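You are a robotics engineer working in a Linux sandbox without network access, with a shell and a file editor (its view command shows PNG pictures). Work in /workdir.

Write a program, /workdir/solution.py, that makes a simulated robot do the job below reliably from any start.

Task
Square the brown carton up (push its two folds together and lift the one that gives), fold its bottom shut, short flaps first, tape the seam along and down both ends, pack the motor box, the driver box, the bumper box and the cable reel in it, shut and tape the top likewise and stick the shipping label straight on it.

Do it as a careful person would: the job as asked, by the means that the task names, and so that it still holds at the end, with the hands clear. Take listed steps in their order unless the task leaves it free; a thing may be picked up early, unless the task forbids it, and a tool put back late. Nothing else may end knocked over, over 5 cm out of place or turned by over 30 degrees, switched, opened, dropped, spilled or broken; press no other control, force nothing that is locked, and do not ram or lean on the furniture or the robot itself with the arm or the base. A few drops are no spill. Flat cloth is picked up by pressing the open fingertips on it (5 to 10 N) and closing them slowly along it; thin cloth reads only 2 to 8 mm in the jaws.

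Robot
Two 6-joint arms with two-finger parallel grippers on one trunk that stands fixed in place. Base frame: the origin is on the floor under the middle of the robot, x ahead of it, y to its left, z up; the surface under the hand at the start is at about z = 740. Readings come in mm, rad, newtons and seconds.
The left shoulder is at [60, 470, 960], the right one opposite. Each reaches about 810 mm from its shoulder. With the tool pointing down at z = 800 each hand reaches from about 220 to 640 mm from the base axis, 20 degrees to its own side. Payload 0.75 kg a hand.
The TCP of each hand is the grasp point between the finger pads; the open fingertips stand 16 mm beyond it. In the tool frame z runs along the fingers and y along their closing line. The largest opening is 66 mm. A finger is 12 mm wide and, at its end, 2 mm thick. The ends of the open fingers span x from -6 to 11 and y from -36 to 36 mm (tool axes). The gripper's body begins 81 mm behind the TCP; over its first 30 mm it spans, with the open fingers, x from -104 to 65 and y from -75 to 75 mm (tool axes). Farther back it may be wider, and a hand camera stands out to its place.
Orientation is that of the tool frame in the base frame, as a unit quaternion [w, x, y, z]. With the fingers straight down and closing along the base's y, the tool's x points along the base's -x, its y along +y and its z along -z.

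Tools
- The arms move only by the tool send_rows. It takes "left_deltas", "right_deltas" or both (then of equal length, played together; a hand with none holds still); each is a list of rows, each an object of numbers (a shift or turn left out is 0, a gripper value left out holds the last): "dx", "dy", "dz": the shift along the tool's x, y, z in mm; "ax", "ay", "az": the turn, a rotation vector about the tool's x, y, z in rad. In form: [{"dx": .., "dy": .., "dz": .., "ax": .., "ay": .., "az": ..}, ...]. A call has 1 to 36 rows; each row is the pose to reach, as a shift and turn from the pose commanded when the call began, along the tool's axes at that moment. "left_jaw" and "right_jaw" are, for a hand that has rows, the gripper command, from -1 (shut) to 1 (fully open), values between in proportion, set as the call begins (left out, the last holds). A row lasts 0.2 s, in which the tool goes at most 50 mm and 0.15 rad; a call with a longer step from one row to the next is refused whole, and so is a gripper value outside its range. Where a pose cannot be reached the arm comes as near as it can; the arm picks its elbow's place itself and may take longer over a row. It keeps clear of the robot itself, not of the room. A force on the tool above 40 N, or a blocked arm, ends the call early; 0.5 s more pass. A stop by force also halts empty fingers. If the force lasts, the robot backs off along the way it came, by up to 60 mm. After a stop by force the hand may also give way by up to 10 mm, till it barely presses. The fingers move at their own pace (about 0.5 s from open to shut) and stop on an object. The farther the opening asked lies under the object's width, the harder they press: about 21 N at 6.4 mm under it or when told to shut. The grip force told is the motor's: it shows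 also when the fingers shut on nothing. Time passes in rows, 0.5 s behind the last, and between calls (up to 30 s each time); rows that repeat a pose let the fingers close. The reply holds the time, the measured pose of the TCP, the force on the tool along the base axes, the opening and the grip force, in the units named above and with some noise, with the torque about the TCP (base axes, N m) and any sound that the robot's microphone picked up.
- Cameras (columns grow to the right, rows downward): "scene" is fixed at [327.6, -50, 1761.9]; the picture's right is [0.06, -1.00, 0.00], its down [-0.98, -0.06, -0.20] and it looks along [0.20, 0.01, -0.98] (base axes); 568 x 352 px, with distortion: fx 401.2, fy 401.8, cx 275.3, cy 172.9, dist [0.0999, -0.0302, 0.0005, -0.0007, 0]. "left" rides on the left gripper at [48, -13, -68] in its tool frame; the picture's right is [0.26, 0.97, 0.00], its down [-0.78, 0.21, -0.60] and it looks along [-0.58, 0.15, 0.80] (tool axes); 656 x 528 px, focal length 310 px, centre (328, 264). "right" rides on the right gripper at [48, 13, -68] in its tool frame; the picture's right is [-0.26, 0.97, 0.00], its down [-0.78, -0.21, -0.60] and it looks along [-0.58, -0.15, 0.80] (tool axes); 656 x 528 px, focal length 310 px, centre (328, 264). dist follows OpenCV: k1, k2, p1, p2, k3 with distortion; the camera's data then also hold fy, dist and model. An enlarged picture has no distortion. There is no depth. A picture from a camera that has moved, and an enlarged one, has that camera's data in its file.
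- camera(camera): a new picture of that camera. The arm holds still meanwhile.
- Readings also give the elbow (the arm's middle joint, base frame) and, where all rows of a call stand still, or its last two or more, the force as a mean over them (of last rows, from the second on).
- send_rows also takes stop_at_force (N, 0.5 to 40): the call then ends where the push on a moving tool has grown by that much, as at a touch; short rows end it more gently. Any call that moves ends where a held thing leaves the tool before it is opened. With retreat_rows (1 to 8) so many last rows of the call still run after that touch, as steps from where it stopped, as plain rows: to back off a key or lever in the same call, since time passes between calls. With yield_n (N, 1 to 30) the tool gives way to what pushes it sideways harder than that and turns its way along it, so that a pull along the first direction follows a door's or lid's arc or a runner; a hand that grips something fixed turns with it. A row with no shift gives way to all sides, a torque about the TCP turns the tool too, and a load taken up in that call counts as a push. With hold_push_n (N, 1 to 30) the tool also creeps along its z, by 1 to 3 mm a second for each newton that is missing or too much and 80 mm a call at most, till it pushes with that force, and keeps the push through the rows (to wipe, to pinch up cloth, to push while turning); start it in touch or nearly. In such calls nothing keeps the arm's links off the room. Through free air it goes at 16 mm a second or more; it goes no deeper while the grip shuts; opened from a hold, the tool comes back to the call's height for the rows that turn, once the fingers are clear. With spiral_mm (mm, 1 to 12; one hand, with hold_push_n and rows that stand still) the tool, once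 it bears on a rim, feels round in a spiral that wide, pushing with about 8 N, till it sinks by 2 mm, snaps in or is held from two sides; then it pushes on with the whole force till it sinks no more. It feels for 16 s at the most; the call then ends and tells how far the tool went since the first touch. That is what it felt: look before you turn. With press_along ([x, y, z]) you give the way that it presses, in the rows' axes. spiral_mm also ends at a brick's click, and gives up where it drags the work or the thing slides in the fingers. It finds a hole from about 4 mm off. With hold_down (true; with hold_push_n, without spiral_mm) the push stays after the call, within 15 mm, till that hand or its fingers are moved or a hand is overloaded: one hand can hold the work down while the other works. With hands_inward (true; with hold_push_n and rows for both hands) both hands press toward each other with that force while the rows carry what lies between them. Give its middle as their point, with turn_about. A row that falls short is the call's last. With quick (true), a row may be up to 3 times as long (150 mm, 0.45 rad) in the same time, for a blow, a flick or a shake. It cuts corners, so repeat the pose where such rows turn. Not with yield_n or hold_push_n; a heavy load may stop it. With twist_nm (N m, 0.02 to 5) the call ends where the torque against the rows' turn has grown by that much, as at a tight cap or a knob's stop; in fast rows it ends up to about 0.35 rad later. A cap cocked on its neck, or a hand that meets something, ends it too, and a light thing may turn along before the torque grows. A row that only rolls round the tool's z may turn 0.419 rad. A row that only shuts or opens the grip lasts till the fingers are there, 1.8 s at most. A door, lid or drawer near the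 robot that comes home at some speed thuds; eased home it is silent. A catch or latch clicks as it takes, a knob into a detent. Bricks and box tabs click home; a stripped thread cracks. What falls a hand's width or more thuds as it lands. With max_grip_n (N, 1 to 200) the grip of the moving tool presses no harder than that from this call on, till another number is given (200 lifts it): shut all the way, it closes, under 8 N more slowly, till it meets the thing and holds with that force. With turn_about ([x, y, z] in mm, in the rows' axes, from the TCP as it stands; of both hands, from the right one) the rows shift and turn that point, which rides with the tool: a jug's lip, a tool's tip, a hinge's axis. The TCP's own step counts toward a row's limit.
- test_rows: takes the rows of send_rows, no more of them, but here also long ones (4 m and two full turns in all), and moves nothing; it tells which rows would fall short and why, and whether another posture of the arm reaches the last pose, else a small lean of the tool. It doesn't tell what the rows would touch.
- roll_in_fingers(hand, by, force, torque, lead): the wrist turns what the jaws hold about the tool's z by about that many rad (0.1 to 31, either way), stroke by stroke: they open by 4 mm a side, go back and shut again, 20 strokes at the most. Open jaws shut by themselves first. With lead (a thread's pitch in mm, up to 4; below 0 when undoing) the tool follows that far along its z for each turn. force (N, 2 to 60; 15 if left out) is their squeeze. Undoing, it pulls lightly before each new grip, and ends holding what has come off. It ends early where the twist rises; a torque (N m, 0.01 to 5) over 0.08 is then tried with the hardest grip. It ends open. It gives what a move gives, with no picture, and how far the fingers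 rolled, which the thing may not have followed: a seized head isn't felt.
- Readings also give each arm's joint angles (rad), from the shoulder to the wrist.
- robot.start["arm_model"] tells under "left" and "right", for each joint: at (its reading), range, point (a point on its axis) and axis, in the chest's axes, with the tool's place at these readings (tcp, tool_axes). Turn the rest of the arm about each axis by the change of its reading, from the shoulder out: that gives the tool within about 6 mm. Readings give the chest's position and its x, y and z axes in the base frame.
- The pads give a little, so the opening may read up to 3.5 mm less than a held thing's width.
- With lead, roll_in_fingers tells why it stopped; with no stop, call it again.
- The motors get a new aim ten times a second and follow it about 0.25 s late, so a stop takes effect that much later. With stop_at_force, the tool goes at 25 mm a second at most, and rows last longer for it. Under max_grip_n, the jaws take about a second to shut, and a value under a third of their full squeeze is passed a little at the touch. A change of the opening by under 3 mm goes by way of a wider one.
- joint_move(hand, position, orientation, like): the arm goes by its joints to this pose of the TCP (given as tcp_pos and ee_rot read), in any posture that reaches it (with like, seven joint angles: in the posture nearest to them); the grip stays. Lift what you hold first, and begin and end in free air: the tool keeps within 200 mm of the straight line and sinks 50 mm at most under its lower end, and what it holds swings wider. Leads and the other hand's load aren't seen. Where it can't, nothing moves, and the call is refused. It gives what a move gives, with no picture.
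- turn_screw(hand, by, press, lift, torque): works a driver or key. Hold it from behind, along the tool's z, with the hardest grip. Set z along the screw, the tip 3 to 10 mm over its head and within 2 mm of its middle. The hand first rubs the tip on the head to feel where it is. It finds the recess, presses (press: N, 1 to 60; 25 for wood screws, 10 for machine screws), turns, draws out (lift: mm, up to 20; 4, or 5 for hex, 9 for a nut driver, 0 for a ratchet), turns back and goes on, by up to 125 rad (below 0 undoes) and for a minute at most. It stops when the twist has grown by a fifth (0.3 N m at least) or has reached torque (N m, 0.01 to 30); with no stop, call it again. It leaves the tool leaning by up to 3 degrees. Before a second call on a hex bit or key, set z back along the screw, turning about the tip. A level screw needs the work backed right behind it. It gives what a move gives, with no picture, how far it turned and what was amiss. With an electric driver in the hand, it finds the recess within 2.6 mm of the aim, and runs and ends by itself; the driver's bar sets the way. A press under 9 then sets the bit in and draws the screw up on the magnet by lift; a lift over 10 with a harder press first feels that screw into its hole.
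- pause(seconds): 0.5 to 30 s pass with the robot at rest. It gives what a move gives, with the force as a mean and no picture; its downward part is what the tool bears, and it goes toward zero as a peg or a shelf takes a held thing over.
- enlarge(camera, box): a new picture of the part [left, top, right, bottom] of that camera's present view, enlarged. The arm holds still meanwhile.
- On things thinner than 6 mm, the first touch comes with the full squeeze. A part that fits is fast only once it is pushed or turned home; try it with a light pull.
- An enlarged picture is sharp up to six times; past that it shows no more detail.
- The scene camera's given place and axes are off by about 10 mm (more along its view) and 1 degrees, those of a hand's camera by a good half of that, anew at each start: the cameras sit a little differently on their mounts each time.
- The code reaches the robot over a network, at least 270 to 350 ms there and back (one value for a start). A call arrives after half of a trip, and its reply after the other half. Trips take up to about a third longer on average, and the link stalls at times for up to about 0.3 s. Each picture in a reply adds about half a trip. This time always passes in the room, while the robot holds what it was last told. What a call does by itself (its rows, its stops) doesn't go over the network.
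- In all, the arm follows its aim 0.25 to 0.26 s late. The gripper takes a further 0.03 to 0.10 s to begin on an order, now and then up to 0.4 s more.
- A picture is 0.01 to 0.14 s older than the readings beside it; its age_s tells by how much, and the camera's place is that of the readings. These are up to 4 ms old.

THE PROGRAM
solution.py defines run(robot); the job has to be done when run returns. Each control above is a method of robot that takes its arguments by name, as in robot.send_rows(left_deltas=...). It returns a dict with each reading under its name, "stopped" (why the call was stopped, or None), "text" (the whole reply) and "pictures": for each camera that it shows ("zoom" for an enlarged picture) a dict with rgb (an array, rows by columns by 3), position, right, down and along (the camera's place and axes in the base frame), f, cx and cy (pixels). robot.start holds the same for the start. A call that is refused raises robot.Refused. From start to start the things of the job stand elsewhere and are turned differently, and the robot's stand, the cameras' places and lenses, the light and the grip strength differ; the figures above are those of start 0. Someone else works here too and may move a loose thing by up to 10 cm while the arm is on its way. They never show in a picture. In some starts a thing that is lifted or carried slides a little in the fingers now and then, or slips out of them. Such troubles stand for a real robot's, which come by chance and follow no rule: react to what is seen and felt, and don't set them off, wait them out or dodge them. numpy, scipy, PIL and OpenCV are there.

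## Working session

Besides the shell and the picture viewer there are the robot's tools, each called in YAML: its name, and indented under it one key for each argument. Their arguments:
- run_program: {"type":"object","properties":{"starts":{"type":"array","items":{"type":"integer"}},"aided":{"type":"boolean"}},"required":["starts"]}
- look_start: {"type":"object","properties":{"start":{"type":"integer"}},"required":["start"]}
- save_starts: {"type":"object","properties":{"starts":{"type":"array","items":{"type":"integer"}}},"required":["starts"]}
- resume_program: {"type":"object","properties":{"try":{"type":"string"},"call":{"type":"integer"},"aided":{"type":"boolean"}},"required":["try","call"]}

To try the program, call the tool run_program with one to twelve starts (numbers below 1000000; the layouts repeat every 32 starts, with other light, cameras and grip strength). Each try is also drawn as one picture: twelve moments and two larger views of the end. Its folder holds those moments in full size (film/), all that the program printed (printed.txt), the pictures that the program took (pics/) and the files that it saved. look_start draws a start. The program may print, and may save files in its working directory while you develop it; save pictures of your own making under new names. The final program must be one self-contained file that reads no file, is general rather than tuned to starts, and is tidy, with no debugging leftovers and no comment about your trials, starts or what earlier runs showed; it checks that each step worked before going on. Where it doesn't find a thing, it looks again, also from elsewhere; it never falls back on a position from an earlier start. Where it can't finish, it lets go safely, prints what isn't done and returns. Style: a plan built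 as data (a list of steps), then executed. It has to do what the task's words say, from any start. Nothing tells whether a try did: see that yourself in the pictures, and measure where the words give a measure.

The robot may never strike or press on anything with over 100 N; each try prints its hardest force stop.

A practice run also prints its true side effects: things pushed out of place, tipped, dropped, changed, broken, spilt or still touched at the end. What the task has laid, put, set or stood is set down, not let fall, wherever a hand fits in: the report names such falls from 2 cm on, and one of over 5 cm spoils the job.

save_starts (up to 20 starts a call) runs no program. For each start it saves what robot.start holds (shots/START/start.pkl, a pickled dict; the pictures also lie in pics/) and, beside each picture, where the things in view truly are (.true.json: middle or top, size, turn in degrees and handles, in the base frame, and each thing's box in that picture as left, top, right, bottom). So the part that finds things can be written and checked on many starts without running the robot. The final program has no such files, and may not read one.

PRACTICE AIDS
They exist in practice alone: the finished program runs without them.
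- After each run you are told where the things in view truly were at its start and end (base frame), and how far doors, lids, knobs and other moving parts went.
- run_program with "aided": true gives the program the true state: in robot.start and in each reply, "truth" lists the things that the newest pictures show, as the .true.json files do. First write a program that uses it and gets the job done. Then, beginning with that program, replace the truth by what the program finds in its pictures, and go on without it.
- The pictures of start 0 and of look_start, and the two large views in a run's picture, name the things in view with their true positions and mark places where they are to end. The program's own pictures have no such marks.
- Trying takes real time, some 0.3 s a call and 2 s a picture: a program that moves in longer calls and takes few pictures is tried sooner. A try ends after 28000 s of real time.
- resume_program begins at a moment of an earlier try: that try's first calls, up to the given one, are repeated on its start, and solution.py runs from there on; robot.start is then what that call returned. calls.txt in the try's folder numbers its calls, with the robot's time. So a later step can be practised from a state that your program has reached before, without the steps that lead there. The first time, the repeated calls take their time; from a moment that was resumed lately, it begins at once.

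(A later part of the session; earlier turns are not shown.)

```bash
cd /workdir; cat src/d_*.py src/e_*.py
```

```text
# ---------------------------------------------------------------- pictures

# Logarithms of red over green, blue over green and brightness, less those of the table.
COLOURS = dict(table=(0, 0, -0.1), shade=(0.035, -0.05, -0.7), brown=(0.12, -0.11, -0.55), white=(-0.08, 0.19, 0.1),
               pink=(0.24, 0.28, -0.3), blue=(-0.55, 0.7, -0.7), red=(0.9, 0.08, -1.1), orange=(0.36, -0.55, -0.6),
               green=(-0.7, 0, -0.7), dark=(-0.1, 0.22, -1.5))


def sample(image, pixels, outside=None):
    """The image's values at a table of pixels."""
    border = dict(borderMode=cv2.BORDER_REPLICATE) if outside is None else dict(borderValue=(outside,) * 3)
    return cv2.remap(np.float32(image), np.float32(np.clip(pixels, -9, 9999)), None, cv2.INTER_LINEAR, **border)


def painted(shape, point_sets):
    """A mask of the convex hulls of these sets of pixels."""
    mask = np.zeros(shape, np.uint8)
    for points in point_sets:
        cv2.fillConvexPoly(mask, cv2.convexHull(np.int32(np.clip(points, -3e4, 3e4) * 8)), 1, shift=3)
    return mask


def grown(mask, pixels):
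    return cv2.dilate(np.uint8(mask), np.ones((2 * pixels + 1,) * 2, np.uint8))


class View:
    """A picture, the lens and place of the camera that took it, and how the arms stood."""

    def __init__(self, camera, picture, q, widths):
        self.camera, self.q, self.widths = camera, q, widths
        self.place = self.told = pose(picture['position'], frame(vec(*picture['along']), x=vec(*picture['right'])))
        self.focal = vec(picture['f'], picture.get('fy') or picture['f'])
        self.centre = vec(picture['cx'], picture['cy']) - 0.5
        self.dist = None if picture.get('dist') is None else vec(*picture['dist'])
        red, green, blue = cv2.split(np.log(cv2.GaussianBlur(np.float32(picture['rgb']), (0, 0), 0.8) + 4))
        self.tones, self.shape = np.dstack([red - green, blue - green, green]), green.shape
        self.shades = np.sqrt(cv2.GaussianBlur(np.float32(picture['rgb']), (0, 0), 0.7) / 128)
        self.colours = self.dim = self.hidden = None

    def distort(self, plain):
        if self.dist is None:
            return plain
        k1, k2, p1, p2, k3 = self.dist
        x, y = plain[..., 0], plain[..., 1]
        r = np.minimum(x * x + y * y, 2)
        gain = 1 + r * (k1 + r * (k2 + r * k3))
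        return np.stack([x * gain + 2 * p1 * x * y + p2 * (r + 2 * x * x),
                         y * gain + 2 * p2 * x * y + p1 * (r + 2 * y * y)], -1)

    def pixels(self, points):
        local = (points - self.place[:3, 3]) @ self.place[:3, :3]
        return self.centre + self.focal * self.distort(local[..., :2] / np.maximum(local[..., 2:], 1.0))

    def tones_at(self, points):
        tones = sample(self.tones, self.pixels(points)[None], np.nan)[0]
        return tones[np.isfinite(tones[:, 0])]

    def sort_colours(self, table):
        """Name each pixel's colour. The exposure changes, so the table's brightness is brought up to date."""
        bare = norm(self.tones[..., :2] - table[:2], axis=2) < 0.04
        if bare.mean() > 0.03:
            table[2] = np.percentile(self.tones[bare, 2], 65)
        self.dim = self.tones[..., 2] < table[2] - 0.9
        weighed = np.float32((self.tones - table) * (1, 0.8, 0.15))
        self.colours = np.argmin([np.square(weighed - np.float32(vec(*colour) * (1, 0.8, 0.15))).sum(2)
                                  for colour in COLOURS.values()], 0)

    def coloured(self, *names):
        return np.isin(self.colours, [list(COLOURS).index(name) for name in names])

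    def mask_out(self, parts):
        ahead = [part for part in parts if np.median((part - self.place[:3, 3]) @ self.place[:3, 2]) > 20]
        body = painted(self.shape, map(self.pixels, ahead))
        black = np.uint8(self.coloured('dark') | (self.camera in HANDS) & self.dim & ~self.coloured('red', 'blue')) & grown(body, 30)
        black = cv2.morphologyEx(black, cv2.MORPH_OPEN, np.ones((5, 5), np.uint8)) | 1 - grown(1 - body, 10)
        self.hidden = grown(cv2.morphologyEx(black, cv2.MORPH_CLOSE, np.ones((9, 9), np.uint8)), 3)

    def on_level(self, points, z):
        """Where the lines of sight through these points meet a level plane."""
        eye = self.place[:3, 3]
        return eye + (points - eye) * ((z - eye[2]) / np.minimum(points[..., 2:] - eye[2], -1))


def grid(low, high, step, z):
    x, y = np.meshgrid(np.arange(low[0], high[0], step), np.arange(low[1], high[1], step))
    return np.dstack([x, y, 0 * x + z])


def spot(view, thing, radius, yaws, others=(), table=(-np.inf, np.inf)):
    """Put the thing where, within a radius and turned by one of the yaws, its outline best covers its colours.

    Returns how well it does, up to 1. What is covered, in shade or beyond the table counts for little.
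    """
    z, solids = thing.middle[2], thing.solids()
    size = max(norm(view.on_level(corners(solid), z) - thing.middle, axis=1).max() for solid in solids)
    step = max(1.5, size / 50)
    half, rim = int(1.2 * size / step) + 8, 4
    reach = half + int(radius / step)
    points = grid(thing.middle - reach * step, thing.middle + (reach + 0.5) * step, step, z)
    taken = painted(view.shape, [view.pixels(corners(solid)) for solid in others])
    own = np.where(view.hidden | grown(taken, 2) | view.coloured('shade'), 0.3, view.coloured(*thing.colours))
    own, best = sample(own, view.pixels(points), 0.3), (-1, thing.place)
    ground = view.on_level(points, TABLE)[..., :2]
    own[np.any((ground < table[0]) | (ground > table[1]), 2)] *= 1 if 'red' in thing.colours else 0.3
    for yaw in yaws:
        turn = flat_pose(*thing.middle, yaw) @ pose(-thing.middle)
        inside = painted((2 * half + 1,) * 2, [(view.on_level(corners(solid), z) - thing.middle)[:, :2] / step + half
                                               for solid in moved(turn, solids)])
        around = grown(inside, rim) - inside
        scores = cv2.matchTemplate(own, np.float32(inside / inside.sum() - around / around.sum()), cv2.TM_CCORR)
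        _, score, _, (column, row) = cv2.minMaxLoc(scores)
        if score > best[0]:
            best = score, pose(points[row + half, column + half] - thing.middle) @ turn @ thing.place
    thing.place = best[1]
    return best[0]


def outline(view, solids, others, spacing=7):
    """Points on the edges in view: the solid that each belongs to, its place in it, and the edge's normal in the picture."""
    eye, rows = view.place[:3, 3], []
    for index, solid in enumerate(solids):
        ends, normals, (a, b, one, other) = unit_prism(solid.sides)
        facing = normals @ (within(solid, eye) / solid.half) > 1
        smooth = (solid.sides > 4) & (other < solid.sides)
        shown = np.where(smooth, facing[one] ^ facing[other], facing[one] | facing[other])
        a, b = ends[a[shown]] * solid.half, ends[b[shown]] * solid.half
        first, last = (ray / norm(ray, axis=1, keepdims=True) for ray in (a - within(solid, eye), b - within(solid, eye)))
        run = np.cumsum(np.append(0, norm(first - last, axis=1) * view.focal[0]))
        edge, share = np.divmod(np.interp(np.arange(spacing / 2, run[-1], spacing), run, np.arange(len(run))), 1)
        a, b = a[np.int32(edge)], b[np.int32(edge)]
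        local = a + (b - a) * share[:, None]
        rows.append(np.column_stack([0 * edge + index, local / solid.half, apply(solid.place, local),
                                     apply(solid.place, local + (b - a) / 100)]))
    rows = np.vstack(rows)
    index, points = np.int32(rows[:, 0]), rows[:, 4:7]
    pixels = view.pixels(points)
    along = view.pixels(rows[:, 7:]) - pixels
    keep = np.all((pixels > 3) & (pixels < vec(*view.shape[::-1]) - 4), 1)
    keep[keep] = view.hidden[tuple(np.int32(pixels[keep].T[::-1]))] == 0
    for number, solid in enumerate([*solids, *others]):
        normals = unit_prism(solid.sides)[1] / (solid.half + 0.3)
        start = within(solid, points) @ normals.T
        slope = normals @ within(solid, eye) - start + 1e-12
        crossing = (1 - start) / slope
        keep &= (index == number) | (np.where(slope < 0, crossing, 0).max(1, initial=0)
                                     > np.where(slope > 0, crossing, 1).min(1, initial=1))
    return index[keep], rows[keep, 1:4], along[keep, ::-1] * (1, -1) / norm(along[keep], axis=1, keepdims=True)


class Edges:
    """The edges that a picture shows within reach of those of a thing: of its colours, or of any kind."""

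    def __init__(self, view, thing, reach, by_colour, others):
        solids = thing.solids()
        self.view, self.thing = view, thing
        self.index, self.local, self.normals = outline(view, solids, others)
        self.pixels = view.pixels(self.points(solids))
        self.offsets = self.weights = np.zeros((0, 2 * reach + 1))
        if not len(self.index):
            return
        steps = np.arange(-reach - 4, reach + 5)
        lines = self.pixels[:, None] + self.normals[:, None] * steps[:, None]
        strip = [lines + self.normals[:, None, ::-1] * (k, -k) for k in (-2.5, -1.2, 0, 1.2, 2.5)]
        if by_colour:
            inside = sample(painted(view.shape, [view.pixels(corners(solid)) for solid in solids]), lines)
            own = cv2.GaussianBlur(np.float32(view.coloured(*thing.colours)), (0, 0), 1.5)
            profile = np.mean([sample(own, line) for line in strip], 0)
            strength = (profile[:, 6:] - profile[:, :-6]) * np.round(inside[:, [reach + 6]] - inside[:, [reach + 2]])
            faint, clear = 0.4, 0.8
        else:
            profile = np.mean([sample(view.shades, line) for line in strip], 0)
            change = profile[:, 4:-2] - profile[:, 2:-4]
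            strength = norm(2.5 * change - 1.5 * change.mean(2, keepdims=True), axis=2)
            faint, clear = 0.025, 0.08
        before, here, after = strength[:, :-2], strength[:, 1:-1], strength[:, 2:]
        peak = (here > before) & (here >= after) & (sample(view.hidden, lines[:, 4:-4], 1) == 0)
        self.offsets = steps[4:-4] + peak * (after - before) / np.maximum(4 * here - 2 * before - 2 * after, 1e-6)
        self.weights = peak * np.clip((here - faint) / (clear - faint), 0, 1)

    def points(self, solids):
        places = np.array([solid.place * [*solid.half, 1] for solid in solids])[self.index]
        return np.einsum('nij,nj->ni', places[:, :3, :3], self.local) + places[:, :3, 3]

    def shifts(self, solids):
        return np.sum((self.view.pixels(self.points(solids)) - self.pixels) * self.normals, 1)


COARSE, FINE = ((14, True), (6, False), (3, False)), ((8, False), (4, False))
NEAR_BY = ((14, False), (6, False), (3, False))


def adjust(sightings, change, spread, rounds, others=(), first=None):
    """Find the numbers, likely to lie within spread, with which change() brings the things' edges onto the pictures'.

    Returns the share of the edge points of each sighting (view, thing) that the picture bears out.
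    """
    things = list(dict.fromkeys(thing for _, thing in sightings))
    axes = np.diag(spread)[np.asarray(spread) > 0]
    value = np.zeros(len(axes)) if first is None else first / spread

    def shifts(trial):
        change(trial @ axes)
        solids = {thing: thing.solids() for thing in things}
        return np.concatenate([edges.shifts(solids[edges.thing]) for edges in found])

    for reach, by_colour in rounds:
        found = [Edges(view, thing, reach, by_colour,
                       [*others, *(solid for other in things if other is not thing for solid in other.solids())])
                 for view, thing in sightings]
        offsets, weights = np.vstack([edges.offsets for edges in found]), np.vstack([edges.weights for edges in found])
        slopes = np.column_stack([shifts(value + 1e-4 * axis) * 1e4 for axis in np.eye(len(axes))])
        step = np.zeros(len(axes))
        for blur in np.geomspace(0.6 * reach, max(0.7, reach / 8), 12):
            pull = weights * np.exp(-0.5 * ((offsets - (slopes @ step)[:, None]) / blur) ** 2)
            total = pull.sum(1) + 1e-9
            weighed = slopes.T * (total / (total + 0.2) / (2 + blur ** 2))
            step = np.linalg.solve(weighed @ slopes + np.eye(len(axes)), weighed @ ((pull * offsets).sum(1) / total) - value)
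        value += step
        misses = np.abs(offsets - shifts(value)[:, None])
    borne = np.any((weights > 0.2) & (misses < 1.3), 1)
    return [part.sum() / max(len(part), 12) for part in np.split(borne, np.cumsum([len(e.index) for e in found])[:-1])]


def refine(thing, views, spread=(10, 10, 0, 0, 0, 0.1), form_spread=0, rounds=COARSE, others=()):
    """Fit a thing's place (shifts in mm, turns in rad) and form to these pictures."""
    place, form = thing.place, thing.form

    def change(numbers):
        thing.place = pose(place[:3, 3]) @ small_pose(numbers[:6]) @ pose(rotation=place[:3, :3])
        thing.form = form + numbers[6:]

    return np.mean(adjust([(view, thing) for view in views], change, [*spread, *(0 * form + form_spread)], rounds, others))


def calibrate(rig, sightings, rounds):
    """Fit the errors of the joints' zeros and of the cameras' places, together with the places of the things seen."""
    places = {thing: thing.place for _, thing in sightings}
    views = list(dict.fromkeys(view for view, _ in sightings))

    def change(numbers):
        rig.set_errors(numbers[:36])
        for (thing, place), (x, y, yaw) in zip(places.items(), numbers[36:].reshape(-1, 3)):
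            thing.place = flat_pose(*(place[:3, 3] + (x, y, 0)), yaw) @ pose(rotation=place[:3, :3])
        for view, play in zip(views, numbers[-6 * len(views):].reshape(-1, 6)):
            view.place = rig.camera_place(view) @ small_pose(play * (view.camera in HANDS))

    arm = [0.015, 0.005, 0.005, 0.04, 0.04, 0.06, 5, 5, 3, 5, 5, 5, 0.01, 0.01, 0.01]
    spread = arm * 2 + [10, 10, 15, 0.017, 0.017, 0.017] + [40, 40, 5] * len(places) + ([0.4] * 3 + [0.002] * 3) * len(views)
    return adjust(sightings, change, spread, rounds, first=np.pad(rig.errors, (0, len(spread) - 36)))


# ---------------------------------------------------------------- the robot

def jaw(width):
    return float(np.clip(2 * width / OPEN - 1, -1, 1))


class Rig:
    """The robot, spoken to in true poses."""

    def __init__(self, robot):
        self.robot, self.reading = robot, robot.start
        self.scene = View('scene', robot.start['pictures']['scene'], None, None)
        self.arms = {name: Arm(name, self.scene.place[:3, 3]) for name in HANDS}
        self.errors, self.scene_error = np.zeros(36), np.eye(4)
        self.table_tones = {}
        for name in HANDS:
            self.adopt(name)

    def call(self, tool, **arguments):
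        reply = getattr(self.robot, tool)(**arguments)
        if 'left_tcp_pos' in reply:
            self.reading = reply
        return reply

    def q(self, hand):
        return np.delete(self.reading[hand + '_joint angles'], 2)

    def where(self, hand):
        return self.arms[hand].true_pose(self.q(hand))

    def lag(self, hand):
        return (self.where(hand) - self.arms[hand].goal)[:3, 3]

    def width(self, hand):
        return self.reading[hand + '_width']

    def lost(self, hand):
        return self.arms[hand].weight > 0 and self.width(hand) < 12

    def adopt(self, hand):
        """Take the place that the arm has got to as its goal."""
        arm = self.arms[hand]
        arm.q_goal, arm.goal, arm.push = self.q(hand), self.where(hand), np.zeros(3)
        arm.sent, arm.adrift = arm.command(arm.q_goal, arm.push), True

    def anchor(self, hand):
        """Command the goal outright, so that the next rows start from a pose that is known."""
        arm = self.arms[hand]
        turn = np.roll(Rotation.from_matrix(arm.sent[:3, :3]).as_quat(), 1)
        self.call('joint_move', hand=hand, position=arm.sent[:3, 3].tolist(), orientation=turn.tolist(),
                  like=np.insert(arm.q_goal, 2, 0).tolist())
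        arm.adrift = False

    def move(self, speed=160, turn=32, rest=0, push=None, **options):
        """Take left= and right= through their poses in step; push= gives the forces to end with."""
        paths = {hand: options.pop(hand) for hand in HANDS if hand in options}
        paths = {hand: path if isinstance(path, list) else [path] for hand, path in paths.items()}
        legs = max(map(len, paths.values()))
        paths = {hand: [self.arms[hand].goal] + path + path[-1:] * (legs - len(path)) for hand, path in paths.items()}
        rows = []
        for leg in range(legs):
            size = max(np.max(np.divide(gap(*path[leg:leg + 2]), (speed, turn))) for path in paths.values())
            count = max(1, int(np.ceil(size / 0.2 - 1e-6)))
            rows += [{hand: between(*path[leg:leg + 2], (i + 1) / count) for hand, path in paths.items()}
                     for i in range(count)]
        forces = {hand: np.linspace(self.arms[hand].push, (push or {}).get(hand, np.zeros(3)), min(len(rows), 4) + 1)[1:]
                  for hand in paths}
        rows += rows[-1:] * rest
        first = 0
        while first < len(rows):
            for hand in paths:
                arm = self.arms[hand]
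                origin, deltas = inv(arm.sent), []
                for i in range(first, min(first + 36, len(rows))):
                    arm.goal, arm.push = rows[i][hand], forces[hand][min(i, len(forces[hand]) - 1)]
                    wanted = arm.command(arm.solve(arm.goal, arm.q_goal), arm.push)
                    arm.sent = between(arm.sent, wanted, 1 / max(1, *np.divide(gap(arm.sent, wanted), (49, 8.4))))
                    step = origin @ arm.sent
                    values = [*step[:3, 3], *Rotation.from_matrix(step[:3, :3]).as_rotvec()]
                    deltas.append(dict(zip(('dx', 'dy', 'dz', 'ax', 'ay', 'az'), map(float, values))))
                options[hand + '_deltas'] = deltas
            reply = self.call('send_rows', **options)
            stopped = reply['stopped']
            for hand in paths:
                self.arms[hand].adrift |= f'{hand} hand out of reach' in reply['text']
            if stopped:
                for hand in paths:
                    self.adopt(hand)
                expect('held thing' in stopped and not any(map(self.lost, paths)), f'a move was stopped: {stopped}')
            first += max(1, int(re.search(r'\d+|$', stopped).group() or 36)) if stopped else 36

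    def jaws(self, rest=2, **options):
        """Set the openings of left= and right=, in mm."""
        for hand in HANDS:
            if hand in options:
                options[hand + '_jaw'] = jaw(options[hand])
                options[hand] = self.arms[hand].goal
        self.move(rest=rest, push={hand: arm.push for hand, arm in self.arms.items()}, **options)

    def set_errors(self, errors):
        self.errors, self.scene_error = errors, small_pose(errors[30:])
        for arm, own in zip(self.arms.values(), errors[:30].reshape(2, 15)):
            arm.q_error, arm.base_error, arm.mount = own[:6], own[6:9], arm.told_mount @ small_pose(own[9:])
            arm.goal = arm.true_pose(arm.q_goal)

    def camera_place(self, view):
        if view.camera == 'scene':
            return view.told @ self.scene_error
        arm = self.arms[view.camera]
        return arm.true_pose(view.q[view.camera]) @ arm.mount

    def develop(self, view):
        """Work out where a picture was taken, what colours it shows and what the robot hides in it."""
        view.place = self.camera_place(view)
        if view.camera in self.table_tones:
            view.sort_colours(self.table_tones[view.camera])
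            parts = []
            for hand, arm in self.arms.items():
                parts += [apply(arm.true_pose(view.q[hand]), finger) for finger in fingers(view.widths[hand])]
                parts += [corners(solid) for solid in arm.solids(view.q[hand]) if hand != view.camera]
            view.mask_out(parts)
        return view

    def view(self, camera, box=None):
        if box is None:
            picture = self.call('camera', camera=camera)['pictures'][camera]
        else:
            picture = self.call('enlarge', camera=camera, box=[int(v) for v in box])['pictures']['zoom']
        return self.develop(View(camera, picture, {hand: self.q(hand) for hand in HANDS},
                                 {hand: self.width(hand) for hand in HANDS}))

    def close_up(self, points, rim):
        """An enlarged scene picture that shows these points and about rim mm around them."""
        self.scene.place = self.camera_place(self.scene)
        pixels, whole = self.scene.pixels(points), vec(*self.scene.shape[::-1])
        size = whole * np.clip(np.max((np.ptp(pixels, axis=0) + 0.8 * rim) / whole), 1 / 6, 1)
        corner = np.clip((pixels.min(0) + pixels.max(0) - size) / 2, 0, whole - size)
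        return self.view('scene', [*corner, *(corner + size)])
```

```bash
cd /workdir; cat src/f_*.py src/g_*.py
```

```text
# ---------------------------------------------------------------- the bench

PLATFORM = block((-200, 185), (-800, 800), (0, 843))  # the robot's own, with the distance that its arms keep from it
TABLE_TOP = block((0, 1200), (-1200, 1200), (0, TABLE))


def brighter_half(tones):
    return np.median(tones[tones[:, 2] > np.percentile(tones[:, 2], 40)], 0)


class Bench:
    """The table and the things on it as last seen, and the robot that looks and moves among them."""

    def __init__(self, rig):
        self.rig, self.arms = rig, rig.arms
        self.carton = Thing('brown carton', 'brown orange', carton_shape, [2] + [0] * 8, 0, range(-90, 90, 5))
        self.carton.place = self.carton.place @ lying(2)
        self.leaflet = Thing('leaflet', 'white brown orange', leaflet_shape, [120], 0, range(-24, 25, 3))
        self.feeder = Thing('label feeder', 'white dark', feeder_shape, (), 75.5, range(-60, 61, 6))
        self.gun = Thing('tape gun', 'red orange', gun_shape, (), 29, range(-180, 180, 6))
        self.label = Thing('shipping label', 'white dark', label_shape)
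        self.goods = {good.name: good for good in (Thing('bumper box', 'blue', box_shape, (66, 46, 32), 16),
                                                   Thing('driver box', 'pink', box_shape, (72, 48, 22), 11),
                                                   Thing('motor box', 'white', box_shape, (52, 48, 38), 19),
                                                   Thing('cable reel', 'white green', reel_shape, (54, 54, 34), 17, [0]))}
        self.things = []  # those that stand on the table
        self.last_view = None  # the picture that a thing was last sought in
        self.table = None  # its lowest and its highest x and y
        self.spots = {}  # where the carton is to be for each kind of work
        self.homes = {}  # where each thing was taken from
        self.passes = Counter()  # how often the tape gun has gone over either end of the carton

    def solids(self, *left_out):
        left_out += tuple(arm.thing for arm in self.arms.values())
        return [solid for thing in self.things if thing not in left_out for solid in thing.solids()]

    def footing(self, points):
        """How far these points are inside the table's edges."""
        return min(np.min(points[..., :2] - self.table[0]), np.min(self.table[1] - points[..., :2]))

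    def ease(self, hand, targets, width, solids):
        """The least room, in mm, that an arm has at these poses."""
        arm = self.arms[hand]
        margin = min(map(arm.margin, targets))
        return margin if margin < 0 else min(margin, clearance(arm.swept(targets, width), [*solids, PLATFORM]))

    def route(self, hand, target, solids):
        """A way to the target that rises as far as it must to clear the solids."""
        arm, ways = self.arms[hand], []
        for level in range(900, 1300, 35):
            ends = [arm.solve(arm.aloft(end, level), q) for end, q in ((arm.goal, arm.q_goal), (target, arm.solve(target)))]
            poses = arm.sweep(*np.clip(ends, Q_MIN + 0.03, Q_MAX - 0.03))
            room = clearance(arm.swept(poses, OPEN), solids)
            ways.append((min(room, 25) + level / 200 * (1 if room < 0 else -1), poses + [target]))
            if room > 25:
                break
        return max(ways, key=lambda way: way[0])[1]

    def go(self, **options):
        """Take left= and right= through free air to their poses."""
        hands = [hand for hand in HANDS if hand in options]
        expect(all(self.arms[hand].margin(options[hand]) > -40 for hand in hands), 'the work is out of reach')
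        solids = [PLATFORM, TABLE_TOP, *self.solids()]
        solids += [solid for hand, arm in self.arms.items() if hand not in hands for solid in arm.solids(arm.q_goal)]
        options.update({hand: self.route(hand, options[hand], solids) for hand in hands})
        self.rig.move(speed=200, turn=35, **options)
        for hand in hands:
            if self.arms[hand].adrift or np.abs(self.rig.q(hand) - self.arms[hand].q_goal).max() > 0.06:
                self.rig.anchor(hand)

    def park(self, *hands):
        self.go(**{hand: self.arms[hand].rest for hand in hands or HANDS})

    def find_table(self, view):
        """Its sides are taken near the robot, where the floor is behind them. Returns bare points in its middle."""
        self.rig.table_tones['scene'] = brighter_half(view.tones_at(grid((330, -560), (720, 300), 8, TABLE).reshape(-1, 3)))
        points = grid((150, -950), (1000, 950), 5, TABLE)
        bare = np.uint8(sample(self.rig.develop(view).coloured('table'), view.pixels(points), 0) > 0.5)
        bare = points[cv2.erode(bare, np.ones((11, 11), np.uint8)) > 0]
        front = bare[:, 0].min()
        right, left = zip(*(bare[bare[:, 0] <= front + depth, 1][[0, -1]] for depth in (60, 200)))
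        self.table = vec(front - 25, min(right) - 25), vec(front + 650, min(left) + 25)
        return bare[(bare[:, 0] < 600) & (np.abs(bare[:, 1] + 130) < 380)]

    def close_up(self, thing, rim=70):
        return self.rig.close_up(np.vstack([corners(solid) for solid in thing.solids()]), rim)

    def recognise(self, thing, view, radius, yaws, states):
        """Give the thing the likeliest of these states (place, form; the expected one first), fitted to the picture.

        Tells how sure that is.
        """
        self.last_view, others, fits = view, self.solids(thing), []
        bend = 3 * (np.ptp([form for _, form in states], axis=0) > 0)
        for (rank, (place, form)), sought in itertools.product(enumerate(states), (False, True)):
            thing.place, thing.form = place, form
            higher = [solid for solid in others if corners(solid)[:, 2].max() > thing.middle[2]]
            if sought:
                spot(view, thing, radius, yaws, higher, self.table)
            support = refine(thing, [view], form_spread=bend, rounds=COARSE if sought else NEAR_BY, others=others)
            doubt = (0.04 * (rank > 0) + 0.06 * (not near(thing.place, place, 20, 10))
                     + 0.35 * (spot(view, thing, 0, [0], higher, self.table) < 0.2))
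            fits.append((support - doubt, thing.place, thing.form))
        support, thing.place, thing.form = max(fits, key=lambda fit: fit[0])
        return support

    def overlook(self, point):
        """A picture of a point from above, taken by the nearer hand."""
        hand = HANDS[int(point[1] < 0)]
        arm = self.arms[hand]
        way = (point - arm.shoulder)[:2]
        eye = point - 380 * lean(heading(way), np.interp(norm(way), (300, 760), (0, 46)))
        self.go(**{hand: arm.looking(eye, point, heading(way))}, rest=1)
        view = self.rig.view(hand)
        self.park(hand)
        return view

    def glances(self, thing):
        """Pictures to seek a thing in, and how far: from the scene camera, then with the arms away, then from the hands."""
        last = thing.middle
        yield self.close_up(thing), 130
        self.park()
        spot(self.rig.view('scene'), thing, 800, thing.yaws, self.solids(thing), self.table)
        yield self.close_up(thing), 800
        for point in (last, (460, 200, TABLE), (460, -200, TABLE), (460, -520, TABLE)):
            point = np.clip(point, (300, -640, TABLE), (660, 440, TABLE + 60))
            yield self.overlook(point), 300 + norm(point - last)

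    def find(self, thing, states=None):
        """Bring a thing's place up to date. What is unexpected in the scene camera is looked at from a hand as well."""
        states, best = states or [(thing.place, thing.form)], (0.5,)
        thing.place, thing.form = place, form = states[0]
        for view, radius in self.glances(thing):
            support = self.recognise(thing, view, radius, thing.yaws, states)
            if support > 0.5 and near(thing.place, place, 30, 12) and np.allclose(thing.form, form, atol=15):
                return
            best = max(best, (support, thing.place, thing.form), key=lambda fit: fit[0])
            thing.place, thing.form = place, form
            if best[0] > (0.65 if view.camera in HANDS else 0.9):
                break
        expect(best[1:], f'the {thing.name} is nowhere to be seen')
        thing.place, thing.form = best[1:]

    def confirm(self, thing, hand):
        """Make sure with the hand's own camera that a thing is where it should be, and see where exactly."""
        view, known = self.rig.view(hand), thing.place
        if self.recognise(thing, view, 12, [0], [(known, thing.form)]) < 0.4:
            if self.recognise(thing, view, 150, thing.yaws, [(known, thing.form)]) < 0.6:
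                thing.place = known
            raise Trouble(f'the {thing.name} is not where it should be')

    def glimpse(self):
        """The carton's place in a picture taken with the hands at work; as it was known if they hide too much of it."""
        carton, known = self.carton, self.carton.place
        support = self.recognise(carton, self.close_up(carton), 100, [0], [(known, carton.form)])
        seen, carton.place = carton.place, known
        return seen if support > 0.45 else known

    def approach(self, **options):
        """Go to the carton, and make sure that it has not been moved meanwhile."""
        self.go(**options)
        expect(near(self.glimpse(), self.carton.place, 7, 3.5), 'the carton has been moved')

    def check_hold(self, hand):
        """Make sure that the hand still has its thing, and see how that sits in the fingers."""
        arm, view, tool = self.arms[hand], self.rig.view(hand), self.rig.where(hand)
        expect(not self.rig.lost(hand), f'the {arm.thing.name} has slipped out of the fingers')

        def change(numbers):
            arm.thing.place = tool @ small_pose(numbers) @ inv(arm.grip)

        fits = []
        for rounds in (((12, False), *FINE), ((25, False), (12, False), *FINE), ((60, True), (30, True), *COARSE)):
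            change(np.zeros(6))
            support, = adjust([(view, arm.thing)], change, (5, 1, 5, 0.02, 0.2, 0.02), rounds)
            fits.append((support, inv(arm.thing.place) @ tool))
        support, grip = max(fits, key=lambda fit: fit[0])
        if support > 0.5:
            arm.grip = grip
        return support


# ---------------------------------------------------------------- where the hands go on the carton

def flat_frame(carton):
    """On the table under the long wall that the carton lies on; its folds are at y = 110 and y = -260."""
    return carton.place @ inv(lying(carton.form[0]))


def top_frame(place):
    """Between the upper hinges of the long walls of a carton in this place; x runs away from the left arm."""
    return flat_pose(*place[:2, 3], place[2, 3] + 48, wrap(heading(place[:, 0]) + 60, 180) - 60)


def standing(spot, end):
    """The place of a carton that stands on a spot with its top (1) or its bottom (-1) up."""
    return spot @ pose((0, 0, 50 if end > 0 else 124), np.diag([1, end, end]))


def pressing(arm, point):
    """Shut fingers on a point, leaning as far as the arm's reach asks. Only the very ends of the fingers have grip."""
    way = (point - arm.shoulder)[:2]
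    return tip(point, attitude(heading(way), np.interp(norm(way), (480, 680), (0, 41)), heading(way)))


def dragging(arms, flat, height):
    return dict(left=pressing(arms['left'], apply(flat, (-60, 70, 11 + height))),
                right=pressing(arms['right'], apply(flat, (0, -190, 12 + height))))


def pinning(x, z):
    """Shut fingers over the lower long flap, which stands out from under the upper layer by 4 mm."""
    return tip((x, 55, z), attitude(0, 45, -90), (4, -1, TIP))


def lifting(y, z):
    """The lower one of the open fingers, as a ramp for the free fold."""
    return tip((-25, y, z), attitude(90, 25), (0, -OPEN / 2, TIP))


def swinging(walls):
    """The lifting finger with the walls at this angle: under the fold at first, later behind the wall."""
    if walls < 65:
        return lifting(-107 - 150 * cos(walls), max(3, 150 * sin(walls) - 6))
    below = np.interp(walls, (85, 115), (14, 29))
    radius = 150 - (below - 4 - 4 * cos(walls)) / sin(walls)
    return lifting(-110 - radius * cos(walls) - 4 * sin(walls), 8 + 150 * sin(walls) - below)


def pinching(place):
    """On the bottom flap that is uppermost in the lying carton. At first it is bent up a little, for the wrist's sake."""
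    bend = np.interp(-place[2, 2], (0, 0.2), (10, 0))
    return place @ pose((0, 77, -102), rot(X, bend)) @ tip(8 * Z, frame((sin(22), 0, cos(22)), y=-Y))


def tipping(start, spot):
    """The carton's places from where it lies or stands, rolling up over its edge, to standing bottom up on a spot."""
    first, yaw = np.degrees(np.arcsin(np.clip(-start[2, 2], -1, 1))), heading(start[:, 0])
    for t in np.linspace(0, 1, 26):
        angle, up = np.interp(t, (0, 0.6), (first, 90)), np.interp(t, (0.2, 0.35, 0.92, 1), (0, 20, 20, 0))
        x, y = between(start, spot, np.interp(t, (0.3 * sin(first), 0.6), (0, 1)))[:2, 3]
        turn = wrap(heading(spot[:, 0]) - yaw) * np.interp(t, (0.3, 0.92), (0, 1))
        yield pose((x, y, TABLE + 79 * cos(angle) + 124 * sin(angle) + up), rot(Z, yaw + turn) @ rot(X, 90 + angle))


def pivoting(axle, out, roll):
    """A corner of either hand's shut fingers on the end walls, where the axle's x passes through them."""
    return dict(left=axle @ tip(-(114 + out) * X, rot(X, 33) @ attitude(0, 52) @ rot(Z, -16), (-2, 0, TIP)),
                right=axle @ tip((114 + out) * X, rot(X, 40) @ attitude(180, 54) @ rot(Z, -roll), (9, 0, TIP)))


def roofing(end, angle, up=0):
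    """The inner one of the open fingers slanting over the edge of a short flap, so that it folds it by pressing down."""
    slant = np.interp(angle, (45, 90), (30, 0))
    face = max(angle, 24 + slant)
    inward, height = 76 * sin(angle) - 22 * sin(face) - 3 * cos(face), 76 * cos(angle) - 22 * cos(face) + 3 * sin(face)
    rotation = rot(X, 16) @ rot(Y, -end * slant) @ attitude(spin=90)
    return tip((end * (112 - inward), 18, height - 4 + up), rotation, (0, end * OPEN / 2, TIP))


def creasing(end, width, z):
    """The fingers astride an end wall and its folded flap."""
    return tip((end * (114 - width / 2), 18, z - 4), rot(X, 16) @ attitude(spin=90))


def folding(top, angle, out=0, up=0):
    """Either hand's shut fingers behind its long flap."""
    y, z = 77 + out - 60 * sin(angle) + 7 * cos(angle), up + 60 * cos(angle) + 4 * sin(angle)
    return dict(left=top @ tip((-40, y, z), attitude(-10, 38)), right=top @ tip((-40, -y, z), attitude(125, 50, 125)))


SEAM_HOLD = tip((-75, 0, 4), attitude(0, 38))
FLAP_HOLD = tip((-30, 56, 2), attitude(-60, 47, -60))


def gun_grip(droop):
    """The tool's pose in the gun's frame. Once it is lifted, the gun droops in the fingers."""
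    return pose((-76 + droop / 16, -26, -2 - max(droop, 0) / 9), attitude(0, 25 + droop, 180))


def taping(x, z, pitch, y=0):
    """The gun's place with its roller at this point; with a pitch of 0 it points straight down."""
    return pose((x, y, z), rot(Y, pitch) @ np.column_stack([-Z, X, -Y])) @ pose(-ROLLER)


LABEL_GRIP = tip((-42, 0, 0), frame(lean(0, 59), y=Z), (3.5, 0, TIP))


def label_spot(carton):
    return top_frame(carton.place) @ pose((0, -28, 2.5))


def dabbing(spot, stations):
    """Both open fingertips come down across the label at each of these stations along it."""
    return [spot @ tip((x, 0, z), attitude(180, 35), (-2.5, 0, TIP)) for x in stations for z in (12, 3, -6, -6, 12)]


def good_grip(good, tilt, depth):
    """The tool's pose in the frame of one of the goods, with the fingertips that far below its top."""
    return tip(good.form[2] / 2 * Z, attitude(0, tilt), (3.5, 0, TIP - depth / cos(tilt)))


def slot(y, z, up=0):
    """A place in the carton between its short flaps, or on the way down to it; x runs toward the nearer long wall."""
    inward, slant = np.interp(up, (90, 140), (0, 20)), np.interp(z + up, (60, 200), (2, 14))
    return pose((0, y - inward * np.sign(y), z + up - 94), rot(Y, -slant) @ rot(Z, 90 * np.sign(y)))


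# ---------------------------------------------------------------- where the carton goes on the table

# (hand, pose, width) to reach; points to be free; points to be on the table; further distances to be kept
Needs = namedtuple('Needs', 'poses points feet distances', defaults=[()])
FLAT_POINTS = cloud([block((-124, 124), (-260, 110), (0, 12))])


def listed(*pairs):
    return [(hand, target, 0) for pair in pairs for hand, target in pair.items()]


def needs_to_drag(bench, halfway):
    ends = flat_frame(bench.carton), bench.spots['square']
    ways = [between(halfway, end, t) for end in ends for t in (0.4, 0.8)] + [halfway]
    return Needs(listed(*(dragging(bench.arms, way, 0) for way in (*ends, halfway))),
                 np.vstack([apply(way, FLAT_POINTS) for way in ways]), apply(halfway, [(-60, 70, 0), (0, -190, 0)]))


def needs_to_square(bench, spot):
    poses = [('left', spot @ pinning(x, z), 0) for x, z in ((-114, 4), (-138, 0))]
    poses += [('right', spot @ target, OPEN) for target in (lifting(-275, 0), swinging(137))]
    poses += [('right', backed(pinching(spot @ lying(90)), back), 33) for back in (0, 50)] + listed(dragging(bench.arms, spot, 0))
    leaning = block((-120, 120), (0, 150), (-4, 0), pose((0, 110, 4), rot(X, 43)))
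    return Needs(poses, apply(spot, np.vstack([FLAT_POINTS, cloud([leaning])])),
                 apply(spot, [(-138, 55, 0), (-25, -275, 0), (-60, -110, 0)]))


def needs_to_turn(spot, *axles):
    poses = listed(*(pivoting(spot @ pose((0, y, z)), 15, roll) for y, z, roll in ((0, 84, 55), *axles)))
    solids = [block((-120, 120), (-140, 90), (0, 170), spot)]
    return Needs(poses, cloud(solids), corners(block((-90, 90), (-50, 50), (0, 0), spot)))


def needs_to_shut(bench, spot):
    needs = needs_to_turn(spot, (-24, 87, 72))
    for top in (top_frame(standing(spot, end)) for end in (-1, 1)):
        guns = [top @ taping(*place) for place in ((136, -45, 24), (-134, -48, -62), (-175, -40, -25))]
        needs.poses.extend([('left', top @ hold, 44) for hold in (SEAM_HOLD, FLAP_HOLD)]
                           + [('right', top @ roofing(end, 0, 20), OPEN) for end in (-1, 1)]
                           + [('right', top @ creasing(end, 60, -33), 60) for end in (-1, 1)]
                           + [('right', gun @ gun_grip(27), 22) for gun in guns]
                           + listed(folding(top, 0, 20), folding(top, 90)))
    needs.poses.append(('right', backed(pinching(standing(spot, -1)), 40), 33))
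    at_feeder = bench.arms['left'].swept([bench.feeder.place @ pose(-32 * X) @ LABEL_GRIP], 23)
    return needs._replace(points=np.vstack([needs.points, *(cloud(moved(gun, gun_shape())) for gun in guns)]),
                          distances=[clearance(at_feeder, [block((-114, 114), (-79, 79), (0, 100), spot)])])


def needs_to_pack(bench, spot):
    needs, top = needs_to_turn(spot, (-67, 150, 15), (24, 86, 15)), top_frame(standing(spot, 1))
    needs.poses.extend(('left', top @ slot(y, 30, up) @ pose(20 * Z, attitude(0, 25)), 56)
                       for y in (-35, 40) for up in (30, 175))
    return needs


WORK = dict(square=(needs_to_square, (450, -140, -20)), shut=(needs_to_shut, (420, -140, -42)),
            pack=(needs_to_pack, (390, -20, -60)))  # what each kind of work needs, and where the arms do it best


def hand_points(bench, needs):
    return np.vstack([bench.arms[hand].swept([target], width) for hand, target, width in needs.poses])


def margins(bench, needs):
    """The room, in mm, that is left for each of these needs among the things that stay where they are."""
    hands = hand_points(bench, needs)
    points = np.vstack([needs.points, hands])
    return vec(*(clearance(points, thing.solids()) - 8 for thing in (bench.feeder, bench.leaflet, bench.gun)),
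               clearance(hands, [PLATFORM]), bench.footing(needs.feet) - 5, *needs.distances,
               *(bench.arms[hand].margin(target) + 8 for hand, target, _ in needs.poses))


def best_spot(bench, needs, start):
    """Shift and turn a spot on the table for as long as that gives the work more room."""
    @lru_cache(None)
    def strain(x, y, turn):
        room = margins(bench, needs(bench, flat_pose(start[0] + x, start[1] + y, TABLE, start[2] + turn / 3)))
        return np.exp(-room / 8).sum() + norm((x, y, turn)) / 300

    shift = np.zeros(3)
    for step in (24, 12, 6):
        last = None
        while not np.array_equal(shift, last):
            last = shift
            shift = min(last + step * np.array(list(itertools.product((0, -1, 1), repeat=3))), key=lambda s: strain(*s))
    return flat_pose(start[0] + shift[0], start[1] + shift[1], TABLE, start[2] + shift[2] / 3)
```

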